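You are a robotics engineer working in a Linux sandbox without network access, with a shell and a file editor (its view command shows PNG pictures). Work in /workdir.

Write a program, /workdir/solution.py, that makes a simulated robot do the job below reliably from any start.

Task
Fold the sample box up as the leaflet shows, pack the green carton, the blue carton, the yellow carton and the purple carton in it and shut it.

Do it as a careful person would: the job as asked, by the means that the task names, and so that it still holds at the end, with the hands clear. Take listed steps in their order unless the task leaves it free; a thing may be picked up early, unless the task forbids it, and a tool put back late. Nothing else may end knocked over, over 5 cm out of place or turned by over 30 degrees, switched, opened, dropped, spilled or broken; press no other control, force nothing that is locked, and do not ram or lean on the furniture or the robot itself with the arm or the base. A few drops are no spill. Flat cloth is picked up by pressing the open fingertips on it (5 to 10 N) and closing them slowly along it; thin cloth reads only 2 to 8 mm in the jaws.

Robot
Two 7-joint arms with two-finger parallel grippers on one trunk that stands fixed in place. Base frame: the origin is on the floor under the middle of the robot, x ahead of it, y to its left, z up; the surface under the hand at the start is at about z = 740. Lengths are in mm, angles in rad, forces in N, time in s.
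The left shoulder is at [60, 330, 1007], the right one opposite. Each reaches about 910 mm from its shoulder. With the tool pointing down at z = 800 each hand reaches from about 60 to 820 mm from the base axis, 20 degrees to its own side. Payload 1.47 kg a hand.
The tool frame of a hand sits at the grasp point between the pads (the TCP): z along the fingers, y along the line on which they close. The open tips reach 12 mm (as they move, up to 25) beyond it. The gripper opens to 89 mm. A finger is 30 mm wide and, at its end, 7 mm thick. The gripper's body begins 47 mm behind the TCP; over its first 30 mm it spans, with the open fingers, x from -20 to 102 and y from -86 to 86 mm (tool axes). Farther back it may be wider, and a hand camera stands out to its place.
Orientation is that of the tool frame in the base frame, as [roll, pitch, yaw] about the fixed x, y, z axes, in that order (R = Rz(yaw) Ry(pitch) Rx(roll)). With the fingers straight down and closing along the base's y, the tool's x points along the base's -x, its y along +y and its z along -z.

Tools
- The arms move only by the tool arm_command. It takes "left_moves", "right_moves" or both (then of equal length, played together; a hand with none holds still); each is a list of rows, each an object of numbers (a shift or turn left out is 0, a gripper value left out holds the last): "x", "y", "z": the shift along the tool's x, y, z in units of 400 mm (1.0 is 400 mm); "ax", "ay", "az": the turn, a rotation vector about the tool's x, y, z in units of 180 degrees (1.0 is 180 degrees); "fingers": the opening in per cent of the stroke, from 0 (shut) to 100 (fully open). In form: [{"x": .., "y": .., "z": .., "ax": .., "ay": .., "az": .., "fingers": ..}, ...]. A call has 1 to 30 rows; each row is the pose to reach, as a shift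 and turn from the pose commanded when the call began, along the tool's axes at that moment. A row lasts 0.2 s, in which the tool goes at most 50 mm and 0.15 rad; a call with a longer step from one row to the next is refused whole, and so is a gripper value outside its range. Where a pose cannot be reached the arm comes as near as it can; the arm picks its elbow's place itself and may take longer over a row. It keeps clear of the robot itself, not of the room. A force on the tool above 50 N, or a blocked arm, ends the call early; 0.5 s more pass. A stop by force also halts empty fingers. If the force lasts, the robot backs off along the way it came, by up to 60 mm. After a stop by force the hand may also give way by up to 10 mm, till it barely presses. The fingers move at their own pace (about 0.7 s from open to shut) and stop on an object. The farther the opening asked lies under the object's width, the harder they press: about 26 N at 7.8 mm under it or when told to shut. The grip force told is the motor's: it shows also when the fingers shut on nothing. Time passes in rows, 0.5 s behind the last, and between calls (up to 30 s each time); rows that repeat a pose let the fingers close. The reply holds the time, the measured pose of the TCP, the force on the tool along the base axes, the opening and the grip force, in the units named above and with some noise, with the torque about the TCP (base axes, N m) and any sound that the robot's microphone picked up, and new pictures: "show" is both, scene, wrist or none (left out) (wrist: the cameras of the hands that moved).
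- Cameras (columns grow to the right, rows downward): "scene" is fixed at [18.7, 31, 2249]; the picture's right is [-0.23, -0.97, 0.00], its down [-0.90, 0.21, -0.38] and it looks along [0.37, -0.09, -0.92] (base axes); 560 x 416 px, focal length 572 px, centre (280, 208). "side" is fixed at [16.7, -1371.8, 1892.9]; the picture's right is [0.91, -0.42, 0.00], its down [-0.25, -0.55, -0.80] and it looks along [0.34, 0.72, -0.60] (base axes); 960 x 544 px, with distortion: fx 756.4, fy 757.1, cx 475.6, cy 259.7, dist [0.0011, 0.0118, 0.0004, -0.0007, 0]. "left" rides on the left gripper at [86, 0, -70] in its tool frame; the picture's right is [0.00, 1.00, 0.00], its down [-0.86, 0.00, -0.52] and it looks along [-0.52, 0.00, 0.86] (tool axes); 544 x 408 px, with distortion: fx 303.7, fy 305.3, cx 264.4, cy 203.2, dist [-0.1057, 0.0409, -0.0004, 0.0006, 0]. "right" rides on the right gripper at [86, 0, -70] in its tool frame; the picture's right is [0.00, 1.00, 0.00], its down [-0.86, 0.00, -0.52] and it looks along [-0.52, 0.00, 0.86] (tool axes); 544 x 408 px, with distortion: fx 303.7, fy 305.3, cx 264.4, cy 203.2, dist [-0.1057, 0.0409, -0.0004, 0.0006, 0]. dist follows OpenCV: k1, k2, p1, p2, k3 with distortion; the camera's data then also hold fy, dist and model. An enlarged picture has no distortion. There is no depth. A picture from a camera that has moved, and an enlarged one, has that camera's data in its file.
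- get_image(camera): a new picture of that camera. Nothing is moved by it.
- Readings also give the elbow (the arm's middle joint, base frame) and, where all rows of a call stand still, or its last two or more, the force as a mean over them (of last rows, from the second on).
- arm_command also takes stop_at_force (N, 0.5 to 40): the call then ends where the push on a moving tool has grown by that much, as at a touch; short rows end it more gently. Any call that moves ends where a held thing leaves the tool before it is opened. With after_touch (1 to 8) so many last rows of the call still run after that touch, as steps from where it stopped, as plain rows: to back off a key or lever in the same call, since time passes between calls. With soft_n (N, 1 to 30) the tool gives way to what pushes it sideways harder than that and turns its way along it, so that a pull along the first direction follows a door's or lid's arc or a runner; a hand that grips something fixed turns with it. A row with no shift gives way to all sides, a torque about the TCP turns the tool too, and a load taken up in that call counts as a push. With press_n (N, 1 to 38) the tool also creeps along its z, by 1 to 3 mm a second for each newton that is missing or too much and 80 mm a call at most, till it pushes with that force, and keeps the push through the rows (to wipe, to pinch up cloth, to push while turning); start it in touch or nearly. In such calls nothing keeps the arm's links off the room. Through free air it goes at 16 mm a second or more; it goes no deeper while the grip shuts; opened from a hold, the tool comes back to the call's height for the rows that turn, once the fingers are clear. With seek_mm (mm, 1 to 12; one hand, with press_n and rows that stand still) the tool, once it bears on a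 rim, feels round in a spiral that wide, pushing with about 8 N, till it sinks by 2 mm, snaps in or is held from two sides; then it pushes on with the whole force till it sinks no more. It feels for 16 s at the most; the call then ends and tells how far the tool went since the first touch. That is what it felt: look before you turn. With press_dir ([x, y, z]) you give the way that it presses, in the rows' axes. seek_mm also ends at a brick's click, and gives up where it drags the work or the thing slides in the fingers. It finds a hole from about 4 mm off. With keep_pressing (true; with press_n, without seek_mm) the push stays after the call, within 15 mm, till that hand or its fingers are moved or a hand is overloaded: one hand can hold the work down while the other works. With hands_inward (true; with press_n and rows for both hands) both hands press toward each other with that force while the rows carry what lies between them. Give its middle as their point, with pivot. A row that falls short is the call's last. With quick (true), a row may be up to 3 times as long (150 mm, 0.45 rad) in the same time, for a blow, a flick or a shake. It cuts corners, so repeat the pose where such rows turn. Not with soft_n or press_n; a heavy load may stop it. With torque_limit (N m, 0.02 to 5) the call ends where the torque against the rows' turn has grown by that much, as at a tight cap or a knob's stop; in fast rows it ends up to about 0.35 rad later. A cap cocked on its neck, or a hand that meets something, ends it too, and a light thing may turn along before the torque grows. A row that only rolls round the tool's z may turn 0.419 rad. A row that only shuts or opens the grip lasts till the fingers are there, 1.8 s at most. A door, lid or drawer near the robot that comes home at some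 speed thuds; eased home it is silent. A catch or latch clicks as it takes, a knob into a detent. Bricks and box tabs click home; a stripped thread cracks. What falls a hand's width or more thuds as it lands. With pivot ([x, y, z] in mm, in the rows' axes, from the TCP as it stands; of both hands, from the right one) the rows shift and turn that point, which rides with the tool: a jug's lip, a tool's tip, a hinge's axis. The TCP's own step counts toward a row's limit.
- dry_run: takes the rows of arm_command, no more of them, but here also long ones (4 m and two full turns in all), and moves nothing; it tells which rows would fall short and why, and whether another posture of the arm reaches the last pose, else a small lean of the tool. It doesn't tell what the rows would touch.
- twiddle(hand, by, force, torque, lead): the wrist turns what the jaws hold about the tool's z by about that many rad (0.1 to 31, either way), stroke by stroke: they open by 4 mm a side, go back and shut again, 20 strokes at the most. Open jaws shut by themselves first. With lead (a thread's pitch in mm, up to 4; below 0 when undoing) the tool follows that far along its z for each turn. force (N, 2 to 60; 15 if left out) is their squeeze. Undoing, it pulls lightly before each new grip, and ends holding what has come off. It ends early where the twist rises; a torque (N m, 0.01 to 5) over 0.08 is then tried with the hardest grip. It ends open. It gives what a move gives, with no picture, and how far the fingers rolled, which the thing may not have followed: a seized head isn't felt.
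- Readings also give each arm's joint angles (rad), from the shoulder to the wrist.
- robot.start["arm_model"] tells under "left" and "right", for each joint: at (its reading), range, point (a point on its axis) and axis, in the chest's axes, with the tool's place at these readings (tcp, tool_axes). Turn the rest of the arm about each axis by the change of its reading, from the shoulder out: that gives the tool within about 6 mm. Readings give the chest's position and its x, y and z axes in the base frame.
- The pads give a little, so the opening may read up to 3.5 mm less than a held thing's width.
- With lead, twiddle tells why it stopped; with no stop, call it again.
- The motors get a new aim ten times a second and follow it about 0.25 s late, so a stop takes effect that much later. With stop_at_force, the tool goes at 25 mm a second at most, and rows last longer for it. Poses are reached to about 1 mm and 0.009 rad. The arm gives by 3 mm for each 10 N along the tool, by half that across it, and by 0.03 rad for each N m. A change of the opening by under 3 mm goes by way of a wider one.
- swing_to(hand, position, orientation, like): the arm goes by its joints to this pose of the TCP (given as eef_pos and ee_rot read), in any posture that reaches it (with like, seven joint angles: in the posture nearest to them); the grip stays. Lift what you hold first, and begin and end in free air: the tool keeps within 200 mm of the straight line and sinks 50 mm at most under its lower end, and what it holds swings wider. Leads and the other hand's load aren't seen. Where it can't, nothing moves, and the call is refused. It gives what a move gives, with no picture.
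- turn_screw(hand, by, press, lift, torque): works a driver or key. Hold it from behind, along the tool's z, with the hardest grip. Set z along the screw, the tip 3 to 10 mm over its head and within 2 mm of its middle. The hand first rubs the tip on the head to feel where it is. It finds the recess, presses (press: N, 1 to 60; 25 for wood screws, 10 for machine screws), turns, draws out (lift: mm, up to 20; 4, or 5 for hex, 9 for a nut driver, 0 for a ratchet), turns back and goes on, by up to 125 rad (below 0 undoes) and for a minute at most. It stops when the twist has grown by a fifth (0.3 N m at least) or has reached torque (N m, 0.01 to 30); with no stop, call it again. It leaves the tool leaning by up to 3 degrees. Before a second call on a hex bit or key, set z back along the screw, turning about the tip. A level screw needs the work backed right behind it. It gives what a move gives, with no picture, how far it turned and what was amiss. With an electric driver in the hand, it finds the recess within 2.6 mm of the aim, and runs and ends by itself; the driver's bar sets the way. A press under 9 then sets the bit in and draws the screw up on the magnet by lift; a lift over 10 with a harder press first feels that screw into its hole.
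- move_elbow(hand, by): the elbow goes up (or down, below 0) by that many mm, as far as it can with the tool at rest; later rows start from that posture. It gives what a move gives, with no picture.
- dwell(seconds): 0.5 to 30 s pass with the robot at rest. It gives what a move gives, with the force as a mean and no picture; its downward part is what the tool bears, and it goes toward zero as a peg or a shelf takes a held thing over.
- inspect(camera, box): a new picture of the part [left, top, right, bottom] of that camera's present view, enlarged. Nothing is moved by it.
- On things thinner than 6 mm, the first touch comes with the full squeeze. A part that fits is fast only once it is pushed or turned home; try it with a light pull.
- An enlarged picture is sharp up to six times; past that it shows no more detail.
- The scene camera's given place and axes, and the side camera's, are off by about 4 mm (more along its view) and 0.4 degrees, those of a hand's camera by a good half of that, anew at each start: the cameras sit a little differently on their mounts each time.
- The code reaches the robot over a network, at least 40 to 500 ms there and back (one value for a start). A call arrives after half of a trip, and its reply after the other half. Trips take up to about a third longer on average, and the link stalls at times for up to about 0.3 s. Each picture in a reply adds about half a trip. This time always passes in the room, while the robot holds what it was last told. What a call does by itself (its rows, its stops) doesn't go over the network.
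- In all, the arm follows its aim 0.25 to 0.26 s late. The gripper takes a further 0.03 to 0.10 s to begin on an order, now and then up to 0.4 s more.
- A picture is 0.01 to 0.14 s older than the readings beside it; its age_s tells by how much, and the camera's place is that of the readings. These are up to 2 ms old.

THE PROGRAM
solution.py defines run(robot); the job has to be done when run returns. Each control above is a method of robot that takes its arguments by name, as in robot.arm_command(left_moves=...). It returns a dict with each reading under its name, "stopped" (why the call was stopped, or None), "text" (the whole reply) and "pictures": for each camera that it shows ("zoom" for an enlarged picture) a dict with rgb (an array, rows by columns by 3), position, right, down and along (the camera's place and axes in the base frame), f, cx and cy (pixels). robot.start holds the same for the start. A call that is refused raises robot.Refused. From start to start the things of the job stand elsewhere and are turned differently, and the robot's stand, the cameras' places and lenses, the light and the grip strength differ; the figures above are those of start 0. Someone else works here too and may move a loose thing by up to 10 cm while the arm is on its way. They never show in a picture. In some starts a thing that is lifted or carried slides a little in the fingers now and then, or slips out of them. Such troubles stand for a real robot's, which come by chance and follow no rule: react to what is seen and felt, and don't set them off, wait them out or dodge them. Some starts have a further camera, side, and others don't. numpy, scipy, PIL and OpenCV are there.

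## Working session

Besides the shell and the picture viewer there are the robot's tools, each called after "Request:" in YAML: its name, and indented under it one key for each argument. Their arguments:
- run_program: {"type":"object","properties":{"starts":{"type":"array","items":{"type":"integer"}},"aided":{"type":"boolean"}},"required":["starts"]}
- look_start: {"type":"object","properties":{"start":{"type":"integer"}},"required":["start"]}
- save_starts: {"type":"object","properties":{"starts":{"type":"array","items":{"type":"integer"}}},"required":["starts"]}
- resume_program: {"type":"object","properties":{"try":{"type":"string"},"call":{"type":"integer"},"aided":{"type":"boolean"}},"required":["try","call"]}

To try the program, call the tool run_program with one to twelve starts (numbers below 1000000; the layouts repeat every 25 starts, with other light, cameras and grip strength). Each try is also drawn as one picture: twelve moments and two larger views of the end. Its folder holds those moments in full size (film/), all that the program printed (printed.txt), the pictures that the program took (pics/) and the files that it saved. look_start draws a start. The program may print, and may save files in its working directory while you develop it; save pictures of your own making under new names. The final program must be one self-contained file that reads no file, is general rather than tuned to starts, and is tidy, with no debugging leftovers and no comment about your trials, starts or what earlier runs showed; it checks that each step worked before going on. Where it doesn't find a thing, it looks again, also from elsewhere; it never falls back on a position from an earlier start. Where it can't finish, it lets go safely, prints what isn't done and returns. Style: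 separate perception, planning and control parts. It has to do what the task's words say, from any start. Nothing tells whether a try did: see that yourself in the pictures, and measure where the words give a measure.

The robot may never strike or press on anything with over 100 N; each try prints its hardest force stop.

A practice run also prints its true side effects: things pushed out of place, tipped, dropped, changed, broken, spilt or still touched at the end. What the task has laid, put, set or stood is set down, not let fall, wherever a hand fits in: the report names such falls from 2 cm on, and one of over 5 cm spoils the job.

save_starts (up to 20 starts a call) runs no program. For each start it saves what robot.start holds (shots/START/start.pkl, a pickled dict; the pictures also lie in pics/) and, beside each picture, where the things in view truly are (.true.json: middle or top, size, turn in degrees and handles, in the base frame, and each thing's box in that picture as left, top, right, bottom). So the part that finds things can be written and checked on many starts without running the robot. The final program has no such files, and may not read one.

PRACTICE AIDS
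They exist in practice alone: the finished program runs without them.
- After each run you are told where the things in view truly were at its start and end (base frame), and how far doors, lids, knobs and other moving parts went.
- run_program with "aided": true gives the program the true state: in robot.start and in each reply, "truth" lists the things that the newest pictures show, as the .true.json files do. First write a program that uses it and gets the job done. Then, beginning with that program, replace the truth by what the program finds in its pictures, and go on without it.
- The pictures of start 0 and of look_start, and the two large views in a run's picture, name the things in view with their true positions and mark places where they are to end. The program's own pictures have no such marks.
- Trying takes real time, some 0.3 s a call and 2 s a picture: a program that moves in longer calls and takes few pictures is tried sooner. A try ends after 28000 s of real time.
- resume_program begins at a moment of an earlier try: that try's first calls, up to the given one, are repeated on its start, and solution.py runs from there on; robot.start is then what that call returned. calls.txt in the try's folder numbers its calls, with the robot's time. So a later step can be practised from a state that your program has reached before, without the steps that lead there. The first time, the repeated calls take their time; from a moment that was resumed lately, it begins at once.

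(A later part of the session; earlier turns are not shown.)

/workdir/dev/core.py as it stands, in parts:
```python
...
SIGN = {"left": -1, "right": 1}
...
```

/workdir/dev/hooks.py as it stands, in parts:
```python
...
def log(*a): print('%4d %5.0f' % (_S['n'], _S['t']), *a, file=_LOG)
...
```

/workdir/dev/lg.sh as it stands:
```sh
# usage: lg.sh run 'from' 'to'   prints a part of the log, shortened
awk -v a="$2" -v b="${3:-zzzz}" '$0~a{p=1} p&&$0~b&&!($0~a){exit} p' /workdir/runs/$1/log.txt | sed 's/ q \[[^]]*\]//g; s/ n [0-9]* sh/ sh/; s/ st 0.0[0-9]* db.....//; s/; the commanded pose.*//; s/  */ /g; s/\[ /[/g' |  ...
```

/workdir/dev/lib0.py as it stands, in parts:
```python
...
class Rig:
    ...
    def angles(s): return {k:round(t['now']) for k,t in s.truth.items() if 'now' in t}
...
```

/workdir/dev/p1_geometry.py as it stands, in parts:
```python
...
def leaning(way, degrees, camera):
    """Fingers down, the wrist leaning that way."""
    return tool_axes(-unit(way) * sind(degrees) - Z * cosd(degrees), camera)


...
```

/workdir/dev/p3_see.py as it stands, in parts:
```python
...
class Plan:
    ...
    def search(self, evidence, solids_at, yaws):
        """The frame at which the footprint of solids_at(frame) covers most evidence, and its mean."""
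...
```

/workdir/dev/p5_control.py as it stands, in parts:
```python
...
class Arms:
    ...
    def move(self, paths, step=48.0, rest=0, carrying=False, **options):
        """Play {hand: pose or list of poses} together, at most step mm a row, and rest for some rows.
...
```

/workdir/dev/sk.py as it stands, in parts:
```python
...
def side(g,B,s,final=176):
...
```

```bash
cd /workdir; sed -n 420,600p dev/p5_control.py; f(){ sed 's/ q \[[^]]*\]//g; s/ n [0-9]* sh/ sh/; s/ st 0.0[0-9]* db.....//; s/ (the readings.*//; s/  */ /g; s/\[ /[/g' | cut -c1-170; }; grep -B7 -A1 "passed its limit" runs/070_start254/log.txt | f | head -12;  echo; W=170 sh dev/lg.sh 070_start233 'STEP fold_front +0' 'SETBACK'
```

```text
            if self.clicks > clicks or self.force("right")[2] > 36 or self.fingertip("right")[2] < TABLE_Z + 4.5:
                break
        self.move({"right": self.aim["right"].opened(self.width("right") + 12)})
        self.move({"right": [pad(-45, z, 22 if met else 44, 0) for z in (10, 70)]}, step=15)
        return met

    def seat_front(self, box):
        """Press the top of the front wall square."""
        def tips(z):
            return box.tip((50, -54, z), leaning(X, 0, -X), 0)

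        self.travel({"right": tips(46)}, 60)
        for z in (35, 31, 28):
            self.move({"right": tips(z)}, step=3, rest=2)
            if self.force("right")[2] > 23:
                break
        self.move({"right": tips(50)}, step=8)

    def pry_lid(self, box, edge):
        """Lift lid and back wall together by the far edge of the right wing. Where that edge is off the
        bench already, the pad goes some way below it."""
        out, camera, radius = rot_z(-12) @ Y, rot_z(-12) @ X, 133.8

        def pad(x, y, z, lean=0):
            return box.tip((x, y, z), leaning(out, lean, camera), 50, out, -X)

        def on_edge(angle, depth, dz):
            return pad(111 - 0.25 * max(depth, 0), 59 + radius * cosd(angle) - depth, radius * sind(angle) + dz,
                       6 * max(0, 1 - angle / 50))

        first = azimuth(edge - (59, 0))
        if first < 8:
            self.travel({"right": on_edge(0, -9, 8)})
            first, below, depth = 0, 0, self.push_edge("right", box, lambda d: on_edge(0, d, -1.5), out, 9)
        else:
            below, depth = 12, 9
            self.travel({"right": on_edge(first, -12, -below)})
        arc = [first] + [a for a in (1, 3, 6, 10, 15, 20, 26, 32, 38, 44, 50, 58, 66, 74, 82) if a > first]
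        self.move({"right": [on_edge(a, depth * (1 - a / 100), -max(below, 18 * (a / 90) ** 2)) for a in arc]},
                  step=20, rest=2)
        self.move({"right": [pad(110, 130, 95), pad(112, 160, 80), pad(185, 165, 85)]}, step=35)

    def raise_back(self, box, edge):
        """Stand the lid up, draw the back wall upright by the flap, then lay the lid out flat with
        the flap held upright, which creases it. Returns whether the flap stayed between the fingers."""
        def pad(y, z, width, lean=0):
            return box.tip((70, y, z), leaning(-Y, lean, X), width, Y)

        def pinch(z):
            self.move({"right": [pad(62, z, w) for w in (60, 40, 20, 8, 0) if w < self.width("right") + 2]}, rest=3)
            return self.width("right") > 1.8

        sweep = [(222, 72), (195, 76), (172, 92), (148, 106), (120, 118), (90, 123), (62, 124)]
        first = max(0, sum(y > edge[0] + 38 for y, _ in sweep[:5]) - 1)
        self.travel({"right": pad(*sweep[first], 85)}, 175)
        self.move({"right": [pad(y, z, 85) for y, z in sweep[first + 1:]]}, step=25, rest=1)
        if not pinch(124):
            return False
        self.move({"right": pad(40, 124, 0, 10)}, step=3, rest=10, press_n=7, press_dir=[0, 0, -1])
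        self.trim("right")
        self.move({"right": self.aim["right"].opened(14)})
        self.move({"right": pad(62, 132, 40)}, step=12, rest=1)
        self.trim("right")
        if not pinch(132):
            return False
        radii = {a: 141 - 17 * sind(a) ** 2 for a in range(77, -1, -11)}
        self.move({"right": [pad(59 + r * cosd(a), 9 + r * sind(a), 0) for a, r in radii.items()]}, step=30, rest=1)
        held = self.width("right") > 1.8
        self.move({"right": self.aim["right"].opened(14)})
        return held

    def crease_flap(self, box):
        """Tip the flap, which stands between the fingers, over a little further."""
        def pad(angle, radius, width=45, lean=6, x=35):
            point = (x, 202.1 + radius * cosd(angle) + 1.5 * sind(angle), 1.5 + radius * sind(angle) - 1.5 * cosd(angle))
            return box.tip(point, leaning(Y, lean, X), width, Y)

        self.move({"right": [pad(90, 8, 15, 0, 70), pad(90, 14, 30, 0, 70), pad(90, 18, 45, 0, 70), pad(90, 18)]}, step=15)
        self.move({"right": [pad(a, 22) for a in np.linspace(100, 128, 4)]}, step=8, rest=1)
        self.move({"right": [pad(100, 24), pad(70, 28), pad(50, 36), pad(80, 65)]}, step=12)


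class Closer:
    """Shuts the lid with the right hand, while the left keeps the box from sliding."""

    ACROSS, GAP, AJAR = 22, 38.0, 21

    def __init__(self, hands, box, edge):
        self.hands, self.box, self.edge = hands, box, edge
        self.first = max(16, azimuth(edge - (59, 0)) - 20)

    def spanning(self, far, near, shift=0.0):
        """The pose with the two fingertips at these Y and Z."""
        lean = azimuth(far - near)
        return self.box.tip((self.ACROSS, far[0] + shift, far[1]), leaning(-Y, lean, X), np.linalg.norm(far - near), Y)

    def on_lid(self, opening, near, shift=0.0):
        """The near fingertip at this Y and Z, the far one on top of the lid."""
        offset = vec(near) - lid_point(0, -1.5, opening)
        along, under = offset @ (-cosd(opening), sind(opening)), offset @ (-sind(opening), -cosd(opening))
        far = lid_point(along - math.sqrt(self.GAP ** 2 - under ** 2), -1.5, opening)
        return self.spanning(far, vec(near), shift)

    def front_stop(self, y):
        return self.box.tip((-15, y, 26), rot(X, 12) @ leaning(-X, 25, -Y), 0, corner=Y)

    def back_stop(self, y):
        return self.box.tip((self.ACROSS + 12, y, 14), leaning(-X, 30, Y), 0, corner=-Y)

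    def behind(self, angle):
        """The far fingertip behind the lid, at this angle about the foot of the back wall."""
        point = (self.ACROSS, 52.5 + 141 * cosd(angle) + angle / 18.75, 141 * sind(angle) - 12.5 - angle / 15)
        return self.box.tip(point, leaning(Y, 6 * max(0, 1 - angle / 50), X), 80, Y)

    def approach(self):
        """Bring the right hand down clear of the lid's edge, and the left one near the front wall."""
        clear = max(0, self.edge[0] + 31 - 52.5 - 141 * cosd(self.first))
        self.hands.travel({"right": self.behind(self.first).shifted(self.box.R @ Y * clear),
                           "left": self.front_stop(-71).shifted(self.box.R @ (-20, 0, 30))}, max(110, self.edge[1] + 45))

    def swing_over(self):
        """Bring the lid over from behind till it is just ajar and the wings are inside the walls. The
        finger slides outward on the way, which draws the back wall upright."""
        def over(opening):
            far = lid_point(np.interp(opening, (40, 80), (96, 86)), -1.5, opening)
            return self.spanning(far, far - (62, 0))

        hands, arc = self.hands, [a for a in (20, 25, 32, 40, 48, 56, 64, 72, 80, 86) if a > self.first]
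        hands.move({"left": [self.front_stop(-70), self.front_stop(-62)],
                    "right": [hands.aim["right"], self.behind(self.first)]}, step=6)
        hands.move({"right": [self.behind(a) for a in arc]}, step=22, rest=1)
        for openings in ((80, 70, 60, 50, 40), (30, self.AJAR)):
            hands.move({"right": [over(e) for e in openings]}, step=12, rest=2)
            if np.linalg.norm(hands.force("right")) > 9:
                hands.move({"right": [over(e) for e in (50, 65, 80)] + [over(80).shifted(0, 0, 45)]}, step=12)
                raise Setback("the lid is caught on its way down")

    def back_up(self):
        """Move the left hand from the front wall round to the back wall."""
        hands, box = self.hands, self.box
        out = self.front_stop(-72).shifted(box.R @ (-5, 0, 4))
        aside = box.tip((-230, -20, 170), leaning(X, 0, X), 0)
        behind = [self.back_stop(y).shifted(box.R @ (x, 0, z)) for x, y, z in ((-184, 110, 116), (-74, 85, 36), (0, 72, 0))]
        hands.move({"left": [out, out.shifted(box.R @ (-100, -8, 80)), aside] + behind}, rest=1)
        hands.trim("left")
        hands.move({"left": self.back_stop(60.5)}, step=4, rest=1)

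    def tuck(self):
        """Bend the flap in with the near finger, lower it behind the front wall and press the lid home."""
        hands, box, ajar = self.hands, self.box, self.AJAR
        far = lid_point(70, -1.5, ajar)
        hands.move({"right": [self.spanning(far, lid_point(146, 0, ajar)), self.spanning(far, lid_point(135, 18, ajar)),
                              self.on_lid(ajar, lid_point(122, 18, ajar))]}, step=8, rest=1)
        shift, flap = 2.0, lid_point(103.5, 18, ajar)
        for _ in range(3):
            hands.move({"right": self.on_lid(ajar, flap, shift), "left": self.back_stop(58.5)}, step=4, rest=2)
            pushed_back = box.from_base(hands.fingertip("left"))[1] - FINGER_WIDTH / 2 - 60.5
            lack = flap[0] + pushed_back - box.from_base(hands.fingertip("right", box.R @ -Y))[1]
            if abs(lack) < 1:
                break
            shift += np.clip(lack, -4, 5)
        hands.move({"right": [self.on_lid(e, lid_point(103.5, 18, e), shift) for e in (16, 12.5)]}, step=4, rest=1)
        for opening, near in ((9, (-47, 41)), (6, (-54, 41.5)), (3, (-57, 45)), (0, (-57, 47))):
            pushing = opening > 7
            hands.move({"right": self.on_lid(opening, near, shift * pushing),
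                        "left": self.back_stop(58.5 if pushing else 60)}, step=4, rest=2)
            if hands.force("right")[2] > 14:
                break
        hands.wait(4)
        hands.move({"right": hands.aim["right"].shifted(0, 0, 25)}, step=5)
        away = [self.back_stop(y).shifted(box.R @ (x, 0, z)) for x, y, z in ((0, 75, 0), (-94, 90, 86), (-230, 60, 150))]
        hands.move({"left": away}, step=25)
 52 106 . align/retire L tip [-333.8 -87.5 185.2] F [-0.4 -0.5 -0.4] w 88.7 g 0
 53 107 . align/retire L tip [-333.5 -87.3 185.3] F [-0.3 0.6 -0.1] w 88.7 g 0
 54 109 . retire/swing swing_to L tip [-332.9 -87.8 188.8] F [-0.4 0.6 -0.2] w 88.7 g 0
 55 111 . slide/travel L tip [-132.1 30.5 39.2] F [0.5 -0.2 0.4] w 40.0 g 0 R tip [133.7 28.6 40.9] F [-0.5 0.7 -0.1] w 39.9 g 0
 56 113 . slide/travel L tip [-134.6 29.1 10.4] F [0.5 0.5 -0.8] w 40.0 g 0 R tip [135.1 32.4 9.8] F [-0.4 0.9 -0.1] w 39.9 g 0
 57 116 . align/slide L tip [-118.3 30.3 2.9] F [-6.4 -0.7 2. ] w 41.1 g 3 R tip [120.7 29.8 1.8] F [20.1 1.1 26. ] w 45.0 g 13
 58 118 . align/slide L tip [-106.3 -10.7 2.5] F [-0.1 -1.5 3.3] w 40.0 g 0 R tip [122.3 57.4 3.7] F [-0.9 0. -0.2] w 53.4 g 2
 58 118 ! stopped in row 7 (right hand): the force on the tool passed its limit at 50 N
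 58 118 SETBACK stopped in row 7 (right hand): the force on the tool passed its limit at 50 N
 59 119 . back_off L tip [-107.3 -10.9 4.1] F [0.2 0. 0. ] w 52.2 g 0

 124 282 STEP fold_front 0
 125 284 . fold_front/bear L tip [-34.4 21.1 3.1] F [-2.3 -3.7 36. ] w 0.1 g 12
 126 288 . raise_front/travel (l F [-1.8 -3.5 36.9]) R tip [45.2 -115. 44.7] F [0. -0.8 0.3] w 56.1 g 0
 127 290 . raise_front/travel (l F [-2.6 -3.7 36.6]) R tip [45.5 -115.5 19.1] F [0. -0.2 0.5] w 56.1 g 0
 128 293 . fold_front/raise_front (l F [-1.2 -3.6 36.4]) R tip [44.9 -106.6 -0.7] F [-1.8 -5.7 -0.2] w 57.0 g 3
 129 299 . fold_front/raise_front (l F [-0.8 -1. 34. ]) R tip [44.2 2.2 39.3] F [-0.1 -3.6 5.5] w 57.0 g 3
 130 300 . fold_front/raise_front (l F [-0.6 -0.1 35.5]) R tip [44.2 2.2 39.3] F [0.7 -3.3 5.7] w 57.0 g 3
 131 303 . fold_front/raise_front (l F [-1.9 -1.8 36.6]) R tip [45. -61.9 99.5] F [-1. 1.4 0. ] w 56.1 g 0
 132 307 . sight/travel (l F [-1.5 0.2 34.8]) R tip [66. 23.4 245.6] F [0. -0.1 -0.6] w 88.6 g 0
 133 307 SEE ok at 412 -19 -89.7 moved [2.2 -0.7 0.7] err [-0.8 -0.1 -0.3] sh 0.73 fw=51/50 wt=36/40
 134 311 . roll_front/travel (l F [-1.1 -1.7 35.8]) R tip [50. -123.6 50.3] F [0.3 0.2 0. ] w 49.9 g 0
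 135 318 . fold_front/roll_front (l F [-1.2 -0.2 34.9]) R tip [49.3 -48.8 14.2] F [1.5 3.5 5.9] w 39.0 g 2
 136 319 . fold_front/roll_front (l F [-0.1 -0.4 35. ]) R tip [49.1 -52.3 16.2] F [1.9 0.5 3.9] w 25.0 g 20
 137 320 . fold_front/roll_front (l F [-0.9 -0.7 34.5]) R tip [49.2 -52.2 16.4] F [-3. 2.4 -2.7] w 24.7 g 20
 138 322 . fold_front/roll_front (l F [-0.9 -1.2 35.4]) R tip [49.2 -52.4 17.4] F [-4.1 4. -7.8] w 24.0 g 20
 139 323 . fold_front/roll_front (l F [-0.9 -1.4 35.3]) R tip [49.7 -53.9 20.1] F [-2.6 4.5 -7.8] w 21.5 g 20
 140 324 . fold_front/roll_front (l F [-0.6 -0.9 34.8]) R tip [49.6 -54.8 20.3] F [0.1 6. -0.4] w 21.2 g 20
 141 326 . fold_front/roll_front (l F [-0.7 -1.2 35.7]) R tip [49.5 -55.9 20.1] F [-0.4 11.8 4.4] w 21.2 g 20
 142 328 . fold_front/roll_front (l F [-1.2 -0.8 35.4]) R tip [48.9 -55.2 22.5] F [-0.5 1.1 1.3] w 33.0 g 0
 143 330 . fold_front/roll_front (l F [-0.9 -1.8 36. ]) R tip [51.2 -65.7 69.9] F [-0.2 0.5 0.3] w 44.6 g 0
 144 333 . sight/travel (l F [-0.7 -2. 34.7]) R tip [66.3 23.2 247.4] F [-0.2 -0.1 0.5] w 88.6 g 0
 145 333 SEE ok at 411 -19 -90.1 moved [-1.1 0.1 -0.5] err [-1.2 -0.2 -0.1] sh 0.94 fw=53/52 iw=30/35
 145 333 NOT DONE fold_front 
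 145 333 STEP fold_front 1
 146 335 . fold_front/bear L tip [-34.3 21.3 3.3] F [-0.4 -1.3 35.5] w 0.1 g 11
 147 339 . roll_front/travel (l F [-1. -1.8 35.3]) R tip [50.2 -93.5 44.6] F [-0.1 -0.4 -0.6] w 35.9 g 0
 148 344 . fold_front/roll_front (l F [-0.7 -0.5 33.5]) R tip [49.1 -52.7 20.5] F [2.1 -7.7 17.5] w 62.6 g 11
 149 346 . fold_front/roll_front (l F [-1.8 -0.9 34.8]) R tip [49.1 -57.3 22.6] F [3.8 -12.6 22.2] w 44.6 g 15
 150 348 . fold_front/roll_front (l F [-0.5 0.3 35.4]) R tip [48.7 -56.1 25.6] F [5. -9.1 22.7] w 39.5 g 14
 151 349 . fold_front/roll_front (l F [-0.8 -0.4 33.8]) R tip [48.6 -54.3 29.7] F [3.9 -5.4 23.1] w 31.2 g 11
 152 351 . fold_front/roll_front (l F [-0.3 -0.5 34. ]) R tip [48.7 -52.9 34.1] F [5. -3. 24.] w 10.0 g 17
 153 353 . fold_front/roll_front (l F [1.2 0.7 3.7]) R tip [49.5 -51.7 34.2] F [0.6 -0.8 -1.7] w 11.6 g 19
 153 353 ! stopped in row 4 (right hand): the force on the tool passed its limit at 60 N (the readings are from after the stop)
```

```bash
cd /workdir; ls -d runs/0[5-7]* | wc -l; grep -h "^retry" runs/05[2-9]*/printed.txt runs/06*/printed.txt runs/07*/printed.txt | awk '{print $2, ($3 ~ /^[0-9]/ ? $3 : $4)}' | sort | uniq -c | sort -k2; ls -d runs/05[2-9]* runs/06[0-4]* runs/07* | wc -l; echo; W=150 sh dev/lg.sh 070_start105 'STEP fold_ears left 0' 'SETBACK' | grep -v "travel\|retire" | head -50
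```

```text
90
      9 fold_back 1
      3 fold_back 2
      5 fold_ears 1
      2 fold_ears 2
      2 fold_ears 3
      1 fold_ears 4
      9 fold_front 1
      1 fold_front 2
      5 fold_side 1
      1 fold_side 2
     15 lay_out 1
      1 lay_out 2
     57 pack 1
     23 pack 2
      8 pack 3
      4 pack 4
      2 pack 5
      2 pack 6
      2 pack 7
      2 shut 1
      2 shut 2
      2 shut 3
      2 shut 4
      2 shut 5
      2 shut 6
      1 shut 7
73

 99 215 STEP fold_ears left 0
 102 224 . fold_ears/fold_ear L tip [-92.6 25. 8.3] F [0.5 0.1 -0.6] w 32.7 g 0 (r F [2.8 -2.5 21.7])
 103 226 . fold_ears/fold_ear L tip [-102.9 25.7 8.9] F [0.2 0.7 0.4] w 11.7 g 0 (r F [2.8 -2. 21.3])
 104 228 . fold_ears/fold_ear L tip [-92. 26.1 8.7] F [-0.6 -0.8 0.1] w 32.4 g 0 (r F [2.2 -2.1 22.3])
 105 229 . fold_ears/fold_ear L tip [-92.4 25.3 60.8] F [0.2 0.5 0.4] w 32.4 g 0 (r F [2.7 -1.1 21.9])
 108 239 . fold_ears/fold_ear L tip [-93.4 -28.1 9.4] F [-1.7 -3.6 3.2] w 31.9 g 1 (r F [3.1 4.4 18.6])
 109 241 . fold_ears/fold_ear L tip [-104.2 -28.3 9.3] F [-2.9 -3.7 1.3] w 10.5 g 2 (r F [3.1 6.2 18.9])
 110 242 . fold_ears/fold_ear L tip [-94.5 -26.6 9.1] F [-1.7 -2.5 0.9] w 32.9 g 1 (r F [3.9 3.4 19.7])
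 111 243 . fold_ears/fold_ear L tip [-92.7 -28. 60.9] F [-0.2 -0.1 0.1] w 32.3 g 0 (r F [4.5 3.1 20.5])
 113 245 SEE UNSURE at 486 -23 260.2 moved [0.5 -4.4 -10.3] err [0. -16.7 2.3] sh 0.25 lfe=0/61
 115 247 SEE ok at 502 -25 258.1 moved [16. -6.3 -12.4] err [0.3 -0.9 0.2] sh 0.69 lfe=0/61
 115 247 NOT DONE fold_ears left
 115 247 STEP fold_ears left 1
 122 262 . align/slide L tip [-86.4 10.3 2.8] F [-6. -0.5 1.4] w 41.3 g 3 R tip [87.1 10.9 2.5] F [9. -1. 5.6] w 41.5 g 5
 123 264 . align/slide L tip [-87. -26.6 2.7] F [-7.5 -1. 0.6] w 41.7 g 4 R tip [82.6 10.5 2.5] F [8.3 0.2 3.1] w 41.5 g 4
 124 265 . align/slide L tip [-98.8 -29.2 3.9] F [0.2 0.1 -1.5] w 39.8 g 0 R tip [93.6 11.2 2.8] F [0.4 0.1 0. ] w 39.8 g 0
 127 270 SEE ok at 481 -22 270.6 moved [-3.6 -2. 0.6] err [1. -1.5 0.3] sh 0.69 lfe=0/61
 130 276 . hold_floor/hold R tip [34.9 -0.1 3.4] F [0.7 -0.2 16.7] w 0.1 g 22
 131 277 . hold/bear R tip [34.9 -0.2 3.2] F [2.9 -2.2 23.8] w 0.1 g 22
 133 281 SEE ok at 481 -23 271.2 moved [0.9 -0.9 0.6] err [1.7 -1.6 0.7] sh 0.69 lfe=0/61
 135 282 SEE ok at 482 -23 271.3 moved [0.1 -0.1 0.1] err [1.7 -1.4 0.8] sh 0.69 lfe=0/61
 138 294 . fold_ears/fold_ear L tip [-93.9 -28.8 9.4] F [-2.6 -7. 4.6] w 32.4 g 2 (r F [4. 5.9 21.8])
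 139 295 . fold_ears/fold_ear L tip [-92.1 -25.6 60.8] F [0.2 -0.4 -0.5] w 32.0 g 0 (r F [2.9 5.3 20.6])
 141 297 SEE ok at 497 -29 258.3 moved [15.1 -6.4 -12.9] err [1.2 -2. 0.8] sh 0.63 lfe=0/61
 141 297 NOT DONE fold_ears left
 151 309 FIND green ('773 255 48', array([-1.1, -0.7, -1. ]), (750.0, 0))
 151 309 FIND blue ('487 237 91', array([-1.7, -0.5, 0.7]), (750.0, 0))
 151 309 FIND yellow None
 151 309 FIND purple ('719 -250 90', array([-1. , -0.1, -0. ]), (750.0, 0))
 151 309 STEP fold_ears left 2
 155 319 . align/slide L tip [-86.6 10.2 2.7] F [-7.4 -0.3 0.9] w 41.5 g 3 R tip [87. 10.4 2.6] F [8.1 -2.6 6.3] w 41.3 g 5
 156 320 . align/slide L tip [-94.2 -22.3 2.8] F [-7.8 -1.4 -0.2] w 41.5 g 4 R tip [75.6 12.7 2.5] F [7.9 2.4 0.3] w 41.1 g 4
 157 321 . align/slide L tip [-105.5 -24.6 4.9] F [-0.1 0.6 -0.8] w 40.3 g 0 R tip [87.5 16.2 4.7] F [-0.9 0. -0.8] w 40.2 g 0
 160 326 SEE ok at 479 -20 269.8 moved [-5.1 -0.1 -0.2] err [1.5 -1.5 0.1] sh 0.69 lfe=0/61
 164 336 . align/slide L tip [-87.1 11.4 2.3] F [-10.2 -1.5 5.9] w 42.0 g 6 R tip [86.1 11.2 2.7] F [8.5 -0.8 5.3] w 41.6 g 4
 165 336 . align/slide L tip [-85.9 14.7 2.4] F [-8.7 -3. 5. ] w 42.0 g 6 R tip [87. 14.9 2.8] F [7.8 -3.1 3.9] w 41.6 g 5
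 166 338 . align/slide L tip [-98. 14.7 3.3] F [-0.1 0.2 -1. ] w 40.2 g 0 R tip [97.8 16.1 4. ] F [0.1 -0.5 0.5] w 39.9 g 0
 169 342 SEE ok at 483 -22 270.2 moved [-0.8 -1.8 0.2] err [1.4 -1.6 0.2] sh 0.67 lfe=0/61
 172 349 . hold_floor/hold R tip [35. 0.8 3.3] F [2.6 -3. 17.8] w 0.0 g 23
 173 350 . hold/bear R tip [35.1 0.8 3.2] F [2.5 -3.6 23.2] w 0.0 g 23
 175 353 SEE ok at 484 -23 270.8 moved [0.7 -0.9 0.6] err [1.9 -1. 0.8] sh 0.70 lfe=0/61
 177 354 SEE ok at 484 -23 270.8 moved [-0.4 0.1 0. ] err [1.8 -1.3 0.8] sh 0.71 lfe=0/61
 180 364 . fold_ears/fold_ear L tip [-94.1 -44.5 16.4] F [-1.3 0.3 -0.3] w 31.6 g 0 (r F [-0.7 0.1 1.3])
 180 364 ! stopped in row 23 (right hand): the force on the tool passed its limit at 50 N (the readings are from after the stop)
```

```bash
cd /workdir; cat > /tmp/e.py <<'E'
import re,glob,numpy as np
np.set_printoptions(precision=1,suppress=True,linewidth=200)
R=[]
for f in sorted(glob.glob('/workdir/runs/0[4-7]*/log.txt')):
    err=None; side={}; hand=None; k=0
    for l in open(f):
        m=re.search(r'SEE ok.*err \[([^\]]*)\]',l)
        if m: err=np.array(m.group(1).split(),float)
        for s,a in re.findall(r' ([lr]s)=\S*/(\d+)',l): side[s[0]]=int(a)
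        m=re.search(r'STEP fold_ears (\w+) (\d)',l)
        if m: hand,c=m.group(1),int(m.group(2))
        if 'fold_ear/travel' in l: k=1
        elif 'fold_ears/fold_ear' in l and k==1 and err is not None:
            k=0
            m=re.search(r'%s tip \[([^\]]*)\] F \[([^\]]*)\]'%hand[0].upper(),l)
            if not m: continue
            tip,F=(np.array(g.split(),float) for g in m.groups())
            s=1 if hand=='right' else -1; end=np.sign(tip[1])
            out=s*(-err[1]-end*59*np.radians(err[2]))
            R.append((f.split('/')[-2],hand,c,end,out,np.linalg.norm(F),F,side.get(hand[0])))
print(len(R), np.percentile([r[4] for r in R],(1,10,50,90,99)))
for r in R:
    if r[5]>3 or r[4]<-1.7: print(r[0],r[1],r[2],r[3],'out %.1f F %.1f'%r[4:6],r[6],r[7])
E
python3 /tmp/e.py
```

```text
425 [-2.1 -1.4  0.1  1.2  2. ]
046_start10 left 0 1.0 out -1.9 F 1.6 [-1.6 -0.  -0.1] 94
046_start10 left 0 -1.0 out -2.1 F 2.6 [-1.7 -2.   0. ] 94
046_start15 left 0 1.0 out -1.7 F 2.3 [ 1.9 -1.3  0.4] 93
046_start7 left 0 1.0 out -2.0 F 0.5 [-0.2  0.1  0.5] 94
046_start7 left 0 -1.0 out -2.0 F 2.1 [-1.2  0.7  1.6] 94
048_start10 left 0 -1.0 out -1.9 F 1.4 [-1.  -0.9  0.2] 94
048_start14 right 0 1.0 out 0.5 F 4.0 [0.7 2.3 3.2] 94
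048_start5 left 0 1.0 out -1.9 F 1.2 [ 0.1 -0.3  1.2] 93
049_start10 left 0 1.0 out -2.0 F 1.5 [-0.5 -0.9 -1.1] 94
049_start10 left 0 -1.0 out -2.0 F 1.8 [-0.8  1.5 -0.5] 94
049_start18 left 0 1.0 out 0.4 F 12.9 [-12.6   2.9  -0.4] 94
049_start19 left 0 1.0 out -2.3 F 3.1 [-2.2  2.   0.8] 93
049_start22 left 0 -1.0 out -1.8 F 1.1 [ 0.1 -0.1  1.1] 94
049_start3 left 0 1.0 out -1.7 F 1.3 [ 1.  -0.4 -0.7] 93
049_start7 left 0 1.0 out -1.9 F 2.4 [-1.6  1.7 -0.4] 94
051_start16 left 0 1.0 out -0.8 F 3.5 [-2.6  0.6  2.2] 94
051_start16 left 0 -1.0 out -0.4 F 3.7 [-3.5  0.8 -0.9] 94
051_start18 left 0 -1.0 out -0.3 F 8.0 [-2.1 -7.5  2. ] 94
052_start16 left 0 1.0 out -0.6 F 4.6 [-3.   3.3  1.1] 93
052_start18 left 0 -1.0 out 0.1 F 7.4 [-3.3 -6.   2.7] 93
053_start18 left 0 -1.0 out 0.1 F 10.5 [-3.4 -8.3  5.4] 93
056_start43 left 0 1.0 out -2.3 F 1.5 [ 1.4 -0.3  0.5] 94
056_start43 left 0 -1.0 out -2.1 F 1.1 [1.  0.2 0.4] 94
056_start44 right 1 -1.0 out 1.2 F 35.0 [  7.6 -20.6  27.2] 93
057_start25 left 0 -1.0 out -1.7 F 0.7 [ 0.4 -0.6  0.1] 94
062_start22 left 0 1.0 out -1.8 F 1.7 [ 1.  -0.2  1.3] 94
062_start22 left 0 -1.0 out -1.8 F 1.7 [ 1.1  1.3 -0.2] 94
070_start105 left 0 1.0 out -2.0 F 0.8 [ 0.5  0.1 -0.6] 93
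070_start105 left 0 -1.0 out -1.6 F 5.1 [-1.7 -3.6  3.2] 93
070_start105 left 1 -1.0 out -2.2 F 8.8 [-2.6 -7.   4.6] 93
070_start105 left 2 -1.0 out -2.1 F 1.4 [-1.3  0.3 -0.3] 93
070_start240 left 0 1.0 out -1.9 F 2.0 [ 2.  -0.3  0.3] 94
070_start248 left 0 1.0 out -2.0 F 1.3 [ 1.2  0.4 -0.4] 94
```

```bash
cd /workdir; cat dev/b.sh; grep -n "RESUME\|def " dev/hooks.py | head -50; sed -n '/^def run/,$p' dev/hooks.py; cat dev/x_roll.py | head -30; awk '$1>=98 && $1<=108' runs/070_start105/log.txt | cut -c1-150
```

```text
# usage: b.sh [final | STOP_AT MAX_TRIES]
cd /workdir; cat dev/p[1-6]_*.py > solution.py
if [ "$1" != final ]; then cat dev/hooks.py >> solution.py; echo "STOP_AT='$1'; MAX_TRIES=${2:-3}" >> solution.py; fi
python3 -m py_compile solution.py
7:def log(*a): print('%4d %5.0f' % (_S['n'], _S['t']), *a, file=_LOG)
9:def _ab(k): return {'lid': 'lid', 'flap': 'fl', 'front': 'fw', 'top': 'wt', 'inner': 'iw', 'back': 'bw'}.get(k) or ''.join(w[0] for w in k.split())
10:def _tbox():
22:    def __init__(s, r): s.r = r; s.start = r.start; s.Refused = r.Refused
23:    def __getattr__(s, name):
24:        def call(**k):
46:def _view(s, camera, picture, mount, hidden):
51:def _sight(s, views, frame, folds, loose, parts=PANELS):
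62:def _cerr(name, c):
66:def find_carton(views, name, bench, known):
69:def carton_shows(view, name, frame):
72:def _pick(s, grip, carton, floor):
76:def _acc(s, solids):
81:def _attempt(s, step, tries=8):
84:    def wrapped(count):
94:def run(robot):
99:def _dump(j):
105:def _restore(j, blob):
111:def angles(job, cams=('right',), keys=('front', 'top', 'inner')):
115:def box_shows(view, frame, folds, cartons):
def run(robot):
    try: _run0(_Proxy(robot))
    except Exception: log(traceback.format_exc()); print(traceback.format_exc()[-600:])
    finally: pickle.dump(_REC, open('rec.pkl', 'wb'))
import zlib, base64
def _dump(j):
    fr = lambda f: f and (f.x, f.y, f.yaw); b = j.bench
    d = dict(box=fr(j.box), folds=j.folds, cartons={k: fr(c) for k, c in j.cartons.items()}, packed=j.packed,
             holds={h: (fr(o.box), o.at, o.axes, o.load) for h, o in j.hands.holds.items()}, aim={h: (a.p, a.R, a.width) for h, a in j.hands.aim.items()},
             bench=b and {k: v for k, v in b.__dict__.items() if k != 'plan'})
    _REC.append(('state', _S['n'], base64.b64encode(zlib.compress(pickle.dumps(d))).decode()))
def _restore(j, blob):
    d = pickle.loads(zlib.decompress(base64.b64decode(blob))); j.box = Frame(*d['box']); j.folds = d['folds']; j.packed = d['packed']
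    j.cartons = {k: Frame(*c) for k, c in d['cartons'].items()}
    for h, (b, at, axes, load) in d['holds'].items():
        j.hands.holds[h] = Hold(Frame(*b), at, axes); j.hands.holds[h].load = load; j.hands.aim[h] = Pose(*d['aim'][h])
    j.bench = Bench.__new__(Bench); j.bench.__dict__.update(d['bench']); j.bench.plan = Plan((160, -700), (1000, 700), 2.0)
def angles(job, cams=('right',), keys=('front', 'top', 'inner')):
    for c in cams: job.hands.take(job.hands.robot.get_image(camera=c)); fresh = _S['fresh']
    T = _tbox(); log('ANG', ' '.join('%s=%s' % (_ab(k), '%.1f' % _S['truth'][_TN.get(k, k)]['now'] if _TN.get(k, k) in fresh else '?') for k in keys), T and 'box %.1f %.1f %.1f' % (T.x, T.y, T.yaw))
_bx = box_shows
def box_shows(view, frame, folds, cartons):
    mask = view.silhouette(box_solids(frame, folds).values()) > view.silhouette(cartons)
    log('GLANCE mat %.0f card %.0f ratio %.3f' % (view.mat[mask].sum(), view.card[mask].sum(), view.mat[mask].sum() / (1 + view.card[mask].sum())))
    _REC.append(('glance', view.n, (frame.x, frame.y, frame.yaw), dict(folds), cartons))
    return _bx(view, frame, folds, cartons)

KEYS=('front','top','inner','left side','right side','left front ear','right front ear')
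_roll0=Folder.roll_front
def _roll(self, box, curled):
    A=lambda: angles(_S['job'],('left',),KEYS)
    def pad(y, z, width=50, lean=28):
        return box.tip((50, y, z), leaning(-Y, lean, -X), width, Y)
    if not curled and not _S.get('faked'):
        _S['faked']=1
        way = ((-100, 62), (-75, 66), (-56, 66), (-40, 60), (-29, 50), (-24, 38, 46, 22), (-24, 29, 44, 10), (-26, 20, 44, -2))
        self.travel({"right": pad(*way[0])})
        self.move({"right": [pad(*p) for p in way[1:] + ((-30, 11, 42, -15), (-35, 5, 38, -15))]}, step=5, rest=2); A()
        self.move({"right": pad(-40, 9, 25, -15)}, step=5, rest=12); A()
        self.move({"right": self.aim["right"].opened(self.width("right") + 12)})
        self.move({"right": [pad(-45, z, 44, 0) for z in (10, 70)]}, step=15); A()
        return False
    way = ((-78, 54, 36), (-50, 53, 36), (-30, 50, 36), (-30, 39, 34, 20), (-30, 29, 33, 8), (-31, 20, 33, -2), (-33, 12, 35, -15), (-35, 5, 38, -15))
    log('CURLED',curled)
    self.travel({"right": pad(*way[0])})
    for p in way[1:]:
        self.move({"right": pad(*p)}, step=5, rest=1); A()
    for y, z in ((-55, 14), (-55, 17), (-55, 20), (-56, 23), (-60, 19), (-66, 16)):
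        self.move({"right": pad(y, z, 0, -15)}, step=5, rest=2); A()
        if self.width("right") < 15: break
    clicks, met = self.clicks, 8 < self.width("right") < 15
    for z in range(9, -8, -4) if met else ():
        self.move({"right": pad(-56, z, 0, 0)}, step=4, rest=2); A()
        if self.clicks > clicks or self.force("right")[2] > 36 or self.fingertip("right")[2] < TABLE_Z + 4.5:
            break
    self.move({"right": self.aim["right"].opened(self.width("right") + 12)})
  98   215   . sight/travel  L tip [-67.4   2.8 245.1] F [ 0.4 -0.4  0.4] w 88.4 g 0 q [-0.2 -0.1  0.6] (r F [ 3.7 -2.5 21.9])
  99   215 SEE ok at 486 -19 270.5 moved [ 0.9 -0.8 -0.2] err [ 0.2 -1.8 -0.2] n 154 sh 0.81 st 0.001 db 0.26 ls=95/93 lbe=-41/? lfe=-41/?
  99   215 STEP fold_ears left 0
 100   217   . fold_ear/travel  L tip [-163.3   39.2   36.2] F [-0.2  0.7 -0.9] w 32.1 g 0 q [ 0.4 -0.3  0.3] (r F [ 3.2 -1.9 22.6])
 101   219   . fold_ear/travel  L tip [-163.3   38.7   11.2] F [ 0.2 -0.1  1. ] w 32.1 g 0 q [ 0.4 -0.2  0.3] (r F [ 3.1 -3.2 22.9])
 102   224   . fold_ears/fold_ear  L tip [-92.6  25.    8.3] F [ 0.5  0.1 -0.6] w 32.7 g 0 q [ 0.5 -0.2  0.4] (r F [ 2.8 -2.5 21.7])
 103   226   . fold_ears/fold_ear  L tip [-102.9   25.7    8.9] F [0.2 0.7 0.4] w 11.7 g 0 q [ 0.4 -0.2  0.4] (r F [ 2.8 -2.  21.3])
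 104   228   . fold_ears/fold_ear  L tip [-92.   26.1   8.7] F [-0.6 -0.8  0.1] w 32.4 g 0 q [ 0.5 -0.2  0.4] (r F [ 2.2 -2.1 22.3])
 105   229   . fold_ears/fold_ear  L tip [-92.4  25.3  60.8] F [0.2 0.5 0.4] w 32.4 g 0 q [ 0.4 -0.2  0.5] (r F [ 2.7 -1.1 21.9])
 106   231   . fold_ear/travel  L tip [-163.5  -36.7   39.6] F [-0.6  0.3  0.2] w 32.4 g 0 q [ 0.2 -0.2  0.4] (r F [ 1.7 -0.7 20.6])
 107   233   . fold_ear/travel  L tip [-164.3  -38.7    9. ] F [ 1.  -0.   0.6] w 32.4 g 0 q [ 0.2 -0.2  0.4] (r F [ 1.9 -0.5 21.8])
 108   239   . fold_ears/fold_ear  L tip [-93.4 -28.1   9.4] F [-1.7 -3.6  3.2] w 31.9 g 1 q [ 0.3 -0.2  0.5] (r F [ 3.1  4.4 18.6])
```

```bash
cd /workdir; cat dev/rx.py | head -30
```

```text
# rx.py run call code.py : solution.py = parts + hooks + state of that run at that call + experiment(job)
import sys,pickle,re,glob,os,base64,zlib,numpy as np
run,call,code=sys.argv[1],int(sys.argv[2]),open(sys.argv[3]).read()
os.system("sh /workdir/dev/b.sh '' 3")
rec=pickle.load(open(f'/workdir/runs/{run}/rec.pkl','rb'))
mounts={r[2]:r[3].tolist() for r in rec if r[0]=='view' and r[1]<=call+30}
st=[r[2] for r in rec if r[0]=='state' and r[1]<=call]
start=pickle.load(open('/workdir/shots/%d/start.pkl'%(int(run.split('start')[1])%25),'rb'))
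am={k:(start[k] if isinstance(start[k],dict) else np.array(start[k]).tolist()) for k in ('arm_model','chest position','chest axes')}
s=open('/workdir/solution.py').read()+f'''
_AM={am!r}; _MOUNTS={mounts!r}; _STATE={(st[-1] if st else None)!r}
{code}
def run(robot):
    p=_Proxy(robot); p.start={{**_AM,**robot.start}}; _S['n']={call}
    job=Job(p); _S['job']=job; job.mounts={{h:vec(*m) for h,m in _MOUNTS.items()}}
    if _STATE: _restore(job,_STATE)
    try: experiment(job,job.hands)
    except Exception: log(traceback.format_exc()); print(traceback.format_exc()[-600:])
    finally: pickle.dump(_REC, open('rec.pkl', 'wb'))
'''
open('/workdir/solution.py','w').write(s); compile(s,'s','exec')
```

```bash
cd /workdir; cat > dev/x_ear.py <<'E'
def experiment(job,H):
    box,hand,end=job.box,'left',-1
    def pad(x, y, z=9, width=32):
        return box.tip((SIGN[hand] * x, end * y, z), leaning(X, 0, Y), width, -SIGN[hand] * X)
    A=lambda: angles(job,('left',),('left side','left front ear','left back ear','front'))
    way = ((148, 62), (143, 81), (131, 94, 8), (105, 95, 7), (92, 88), (82, 76, 13), (77, 66, 17), (77,59,18.5), (77, 52, 20), (77,44,16.6),(77,35,12.8), (77, 26))
    H.move({hand: [pad(*p) for p in way[:5]]}, step=9); A()
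    for p in way[5:]:
        H.move({hand: pad(*p)}, step=9, rest=1); A()
E
python3 dev/rx.py 070_start105 107 dev/x_ear.py
```

```text
(no output)
```

Request:
resume_program:
  try: "070_start105"
  call: 107
  aided: true

```text
start 105: the program ran to its end; ended at 244 s after 16 calls; force stops 0; side effects: sb box is still touched; sb box left front ear is still touched; picture: runs/071_start105/film.png
truly, at the start (base frame, mm): sample box middle [640.0, 69.0, 742.0], turned 125.0 degrees; green carton middle [774.0, 256.0, 750.0], turned -131.0 degrees; sample box inside top [639.0, 68.0, 743.0], turned 125.0 degrees; blue carton middle [490.0, 219.0, 750.0], turned -8.0 degrees; yellow carton middle [615.0, -331.0, 750.0], turned 86.0 degrees; purple carton middle [719.0, -234.0, 750.0], turned 11.0 degrees; sample box left lid wing middle [582.0, -111.0, 742.0], turned to 0.0 degrees (shut 90.0, open 0.0); sample box right back ear middle [507.0, 128.0, 742.0], turned to 0.0 degrees (shut 90.0, open 0.0); sample box right lid wing middle [451.0, 78.0, 742.0], turned to 0.0 degrees (shut 90.0, open 0.0); sample box right side middle [569.0, 171.0, 742.0], turned to -0.0 degrees (shut 90.0, open 0.0); sample box lid flap middle [463.0, -54.0, 742.0], turned to -0.0 degrees (shut 90.0, open 0.0); sample box left back ear middle [648.0, -76.0, 742.0], turned to 0.0 degrees (shut 90.0, open 0.0); sample box lid middle [518.0, -15.0, 742.0], turned to 0.0 degrees (shut 90.0, open 0.0); green plug middle [527.0, -482.0, 746.0], turned 177.0 degrees; black plug middle [564.0, -482.0, 746.0], turned 177.0 degrees; sample box right front ear middle [633.0, 215.0, 742.0], turned to -0.0 degrees (shut 90.0, open 0.0)
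truly, at the end (base frame, mm): sample box middle [488.0, -19.0, 741.0], turned -89.0 degrees; green carton middle [774.0, 256.0, 750.0], turned -131.0 degrees; sample box inside top [490.0, -19.0, 743.0], turned -89.0 degrees; blue carton middle [489.0, 238.0, 750.0], turned -90.0 degrees; yellow carton middle [615.0, -331.0, 750.0], turned 86.0 degrees; purple carton middle [720.0, -250.0, 750.0], turned 90.0 degrees; sample box left front ear middle [448.0, 75.0, 759.0], turned to 141.8 degrees (shut 90.0, open 0.0); sample box left side middle [487.0, 88.0, 759.0], turned to 89.6 degrees (shut 90.0, open 0.0); sample box right side middle [489.0, -124.0, 759.0], turned to 92.2 degrees (shut 90.0, open 0.0); sample box left back ear middle [542.0, 68.0, 759.0], turned to 91.7 degrees (shut 90.0, open 0.0); sample box back wall middle [565.0, -18.0, 741.0], turned to 0.2 degrees (shut 90.0, open 0.0); sample box front wall middle [411.0, -19.0, 742.0], turned to 0.1 degrees (shut 90.0, open 0.0); sample box right back ear middle [560.0, -137.0, 759.0], turned to -39.6 degrees (shut 90.0, open 0.0); sample box right front ear middle [417.0, -139.0, 759.0], turned to -39.6 degrees (shut 90.0, open 0.0); sample box wall top middle [390.0, -19.0, 742.0], turned to 0.2 degrees (shut 90.0, open 0.0); sample box inner wall middle [370.0, -20.0, 742.0], turned to -0.1 degrees (shut 90.0, open 0.0)
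truly, parts that move: sample box left lid wing turns from 90 (shut) to 0 (open) degrees: 0 at the start, 0 to 0 on the way, 0 at the end; sample box right back ear turns from 90 (shut) to 0 (open) degrees: 0 at the start, -73.5 to 0.4 on the way, -39.6 at the end; sample box right lid wing turns from 90 (shut) to 0 (open) degrees: 0 at the start, 0 to 0.1 on the way, 0.1 at the end; sample box right side turns from 90 (shut) to 0 (open) degrees: -0 at the start, -0 to 158.8 on the way, 92.2 at the end; sample box lid flap turns from 90 (shut) to 0 (open) degrees: -0 at the start, -0.1 to 0.5 on the way, 0.5 at the end; sample box left back ear turns from 90 (shut) to 0 (open) degrees: 0 at the start, -75.2 to 169 on the way, 91.7 at the end; sample box lid turns from 90 (shut) to 0 (open) degrees: 0 at the start, 0 to 0.7 on the way, 0.1 at the end; sample box right front ear turns from 90 (shut) to 0 (open) degrees: -0 at the start, -73.6 to -0 on the way, -39.6 at the end
```

```bash
cd /workdir; R=$(ls -t runs | head -1); echo $R; W=170 sh dev/lg.sh $R '.'; ls runs/$R/pics | grep png | tr '\n' ' '
```

```text
071_start105
 108 236 . experiment L tip [-107.7 -89.5 9.7] F [-0.5 -0.7 -0.2] w 31.9 g 0 (r F [1. -0.3 21.7])
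 109 236 ANG ls=90.3 lfe=49.1 lbe=91.7 fw=0.1 box 488.0 -18.6 -89.4
 110 237 . experiment L tip [-98.7 -76.8 14.7] F [-0.7 -0.7 0.4] w 32.6 g 0 (r F [0.9 -0.7 20.7])
 111 237 ANG ls=88.2 lfe=77.8 lbe=91.7 fw=0.1 box 488.0 -18.6 -89.4
 112 238 . experiment L tip [-93.4 -67. 18.3] F [-0.1 -1. -0.7] w 32.6 g 0 (r F [1.5 -0.5 21.4])
 113 238 ANG ls=87.8 lfe=95.8 lbe=91.7 fw=0.1 box 488.0 -18.6 -89.4
 114 240 . experiment L tip [-92.4 -60. 19.2] F [0.8 -1.4 0. ] w 32.6 g 0 (r F [2.1 -0.6 22. ])
 115 240 ANG ls=89.0 lfe=108.0 lbe=91.7 fw=0.1 box 488.0 -18.6 -89.4
 116 241 . experiment L tip [-92.1 -53.8 20.1] F [-0.7 0.3 -0.5] w 32.6 g 1 (r F [0.6 0.3 21.5])
 117 241 ANG ls=89.4 lfe=117.8 lbe=91.7 fw=0.1 box 488.0 -18.6 -89.4
 118 242 . experiment L tip [-91.8 -44.9 16.9] F [0.4 -0.3 0. ] w 32.6 g 0 (r F [1.1 -0.4 21.4])
 119 242 ANG ls=90.9 lfe=129.8 lbe=91.7 fw=0.1 box 488.0 -18.6 -89.4
 120 243 . experiment L tip [-93. -35.7 13.1] F [0.6 -0.3 -0.1] w 32.6 g 0 (r F [2. -0.8 20.6])
 121 243 ANG ls=90.2 lfe=139.4 lbe=91.7 fw=0.1 box 488.0 -18.6 -89.4
 122 244 . experiment L tip [-94.2 -26.3 9. ] F [0.7 -0. 0.2] w 32.6 g 0 (r F [1. -0.1 20.7])
 123 244 ANG ls=89.6 lfe=141.8 lbe=91.7 fw=0.1 box 488.0 -18.6 -89.4
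138_left.png 140_left.png 143_left.png 145_left.png 147_left.png 149_left.png 151_left.png 153_left.png 
```

```bash
cd /workdir; cat > dev/x_ear.py <<'E'
def experiment(job,H):
    box,hand,end=job.box,'left',-1
    def pad(x, y, z=9, width=32):
        return box.tip((SIGN[hand] * x, end * y, z), leaning(X, 0, Y), width, -SIGN[hand] * X)
    A=lambda: angles(job,('left',),('left side','left front ear','left back ear','front'))
    way = ((148, 62), (143, 81), (131, 94, 8), (105, 95, 7), (92, 88), (82, 76, 13), (77, 66, 17), (77, 52, 20))
    H.move({hand: [pad(*p) for p in way]}, step=9); A()
    H.move({hand: pad(77,26)}, step=9); A()
E
python3 dev/rx.py 070_start105 107 dev/x_ear.py
```

```text
(no output)
```

Request:
resume_program:
  try: "070_start105"
  call: 107
  aided: true

```text
start 105: the program ran to its end; ended at 239 s after 4 calls; force stops 0; side effects: sb box is still touched; sb box left side is still touched; sb box left front ear is still touched; picture: runs/072_start105/film.png
truly, at the start (base frame, mm): sample box middle [640.0, 69.0, 742.0], turned 125.0 degrees; green carton middle [774.0, 256.0, 750.0], turned -131.0 degrees; sample box inside top [639.0, 68.0, 743.0], turned 125.0 degrees; blue carton middle [490.0, 219.0, 750.0], turned -8.0 degrees; yellow carton middle [615.0, -331.0, 750.0], turned 86.0 degrees; purple carton middle [719.0, -234.0, 750.0], turned 11.0 degrees; sample box left lid wing middle [582.0, -111.0, 742.0], turned to 0.0 degrees (shut 90.0, open 0.0); sample box right back ear middle [507.0, 128.0, 742.0], turned to 0.0 degrees (shut 90.0, open 0.0); sample box right lid wing middle [451.0, 78.0, 742.0], turned to 0.0 degrees (shut 90.0, open 0.0); sample box right side middle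 [569.0, 171.0, 742.0], turned to -0.0 degrees (shut 90.0, open 0.0); sample box lid flap middle [463.0, -54.0, 742.0], turned to -0.0 degrees (shut 90.0, open 0.0); sample box left back ear middle [648.0, -76.0, 742.0], turned to 0.0 degrees (shut 90.0, open 0.0); sample box lid middle [518.0, -15.0, 742.0], turned to 0.0 degrees (shut 90.0, open 0.0); green plug middle [527.0, -482.0, 746.0], turned 177.0 degrees; black plug middle [564.0, -482.0, 746.0], turned 177.0 degrees; sample box right front ear middle [633.0, 215.0, 742.0], turned to -0.0 degrees (shut 90.0, open 0.0)
truly, at the end (base frame, mm): sample box middle [503.0, -24.0, 741.0], turned -101.0 degrees; green carton middle [774.0, 256.0, 750.0], turned -131.0 degrees; sample box inside top [504.0, -24.0, 743.0], turned -101.0 degrees; blue carton middle [489.0, 238.0, 750.0], turned -90.0 degrees; yellow carton middle [615.0, -331.0, 750.0], turned 86.0 degrees; purple carton middle [720.0, -250.0, 750.0], turned 90.0 degrees; sample box left front ear middle [470.0, 70.0, 758.0], turned to 105.2 degrees (shut 90.0, open 0.0); sample box right side middle [482.0, -127.0, 759.0], turned to 92.1 degrees (shut 90.0, open 0.0); sample box left side middle [523.0, 80.0, 759.0], turned to 92.6 degrees (shut 90.0, open 0.0); sample box front wall middle [427.0, -9.0, 742.0], turned to 0.2 degrees (shut 90.0, open 0.0); sample box back wall middle [578.0, -38.0, 742.0], turned to 0.3 degrees (shut 90.0, open 0.0); sample box wall top middle [407.0, -5.0, 742.0], turned to 0.2 degrees (shut 90.0, open 0.0); sample box right front ear middle [409.0, -127.0, 759.0], turned to -39.6 degrees (shut 90.0, open 0.0); sample box inner wall middle [387.0, -1.0, 742.0], turned to -0.1 degrees (shut 90.0, open 0.0);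 sample box left back ear middle [573.0, 50.0, 758.0], turned to 91.4 degrees (shut 90.0, open 0.0); sample box lid middle [648.0, -52.0, 742.0], turned to -0.2 degrees (shut 90.0, open 0.0)
truly, parts that move: sample box left lid wing turns from 90 (shut) to 0 (open) degrees: 0 at the start, 0 to 0 on the way, 0 at the end; sample box right back ear turns from 90 (shut) to 0 (open) degrees: 0 at the start, -39.6 to 0 on the way, -39.6 at the end; sample box right lid wing turns from 90 (shut) to 0 (open) degrees: 0 at the start, 0 to 0 on the way, 0 at the end; sample box right side turns from 90 (shut) to 0 (open) degrees: -0 at the start, -0 to 92.2 on the way, 92.1 at the end; sample box lid flap turns from 90 (shut) to 0 (open) degrees: -0 at the start, -0 to -0 on the way, -0 at the end; sample box left back ear turns from 90 (shut) to 0 (open) degrees: 0 at the start, 0 to 91.7 on the way, 91.4 at the end; sample box lid turns from 90 (shut) to 0 (open) degrees: 0 at the start, -0.2 to 0 on the way, -0.2 at the end; sample box right front ear turns from 90 (shut) to 0 (open) degrees: -0 at the start, -39.6 to -0 on the way, -39.6 at the end
```

```bash
cd /workdir; R=$(ls -t runs | head -1); echo $R; W=170 sh dev/lg.sh $R '.'; cp $(ls runs/$R/pics/*left.png | head -1) /tmp/m.png
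```

```text
072_start105
 108 237 . experiment L tip [-92.9 -55.7 20.2] F [-1.4 -5.7 -0.2] w 32.4 g 0 (r F [1.4 3.8 19.9])
 109 237 ANG ls=88.7 lfe=96.7 lbe=91.6 fw=0.1 box 493.8 -19.8 -93.0
 110 239 . experiment L tip [-93.3 -30.8 11.1] F [-1.1 -5. 2.5] w 32.3 g 1 (r F [1.9 5.6 18.9])
 111 239 ANG ls=92.6 lfe=105.2 lbe=91.4 fw=0.2 box 502.8 -23.6 -101.1
```

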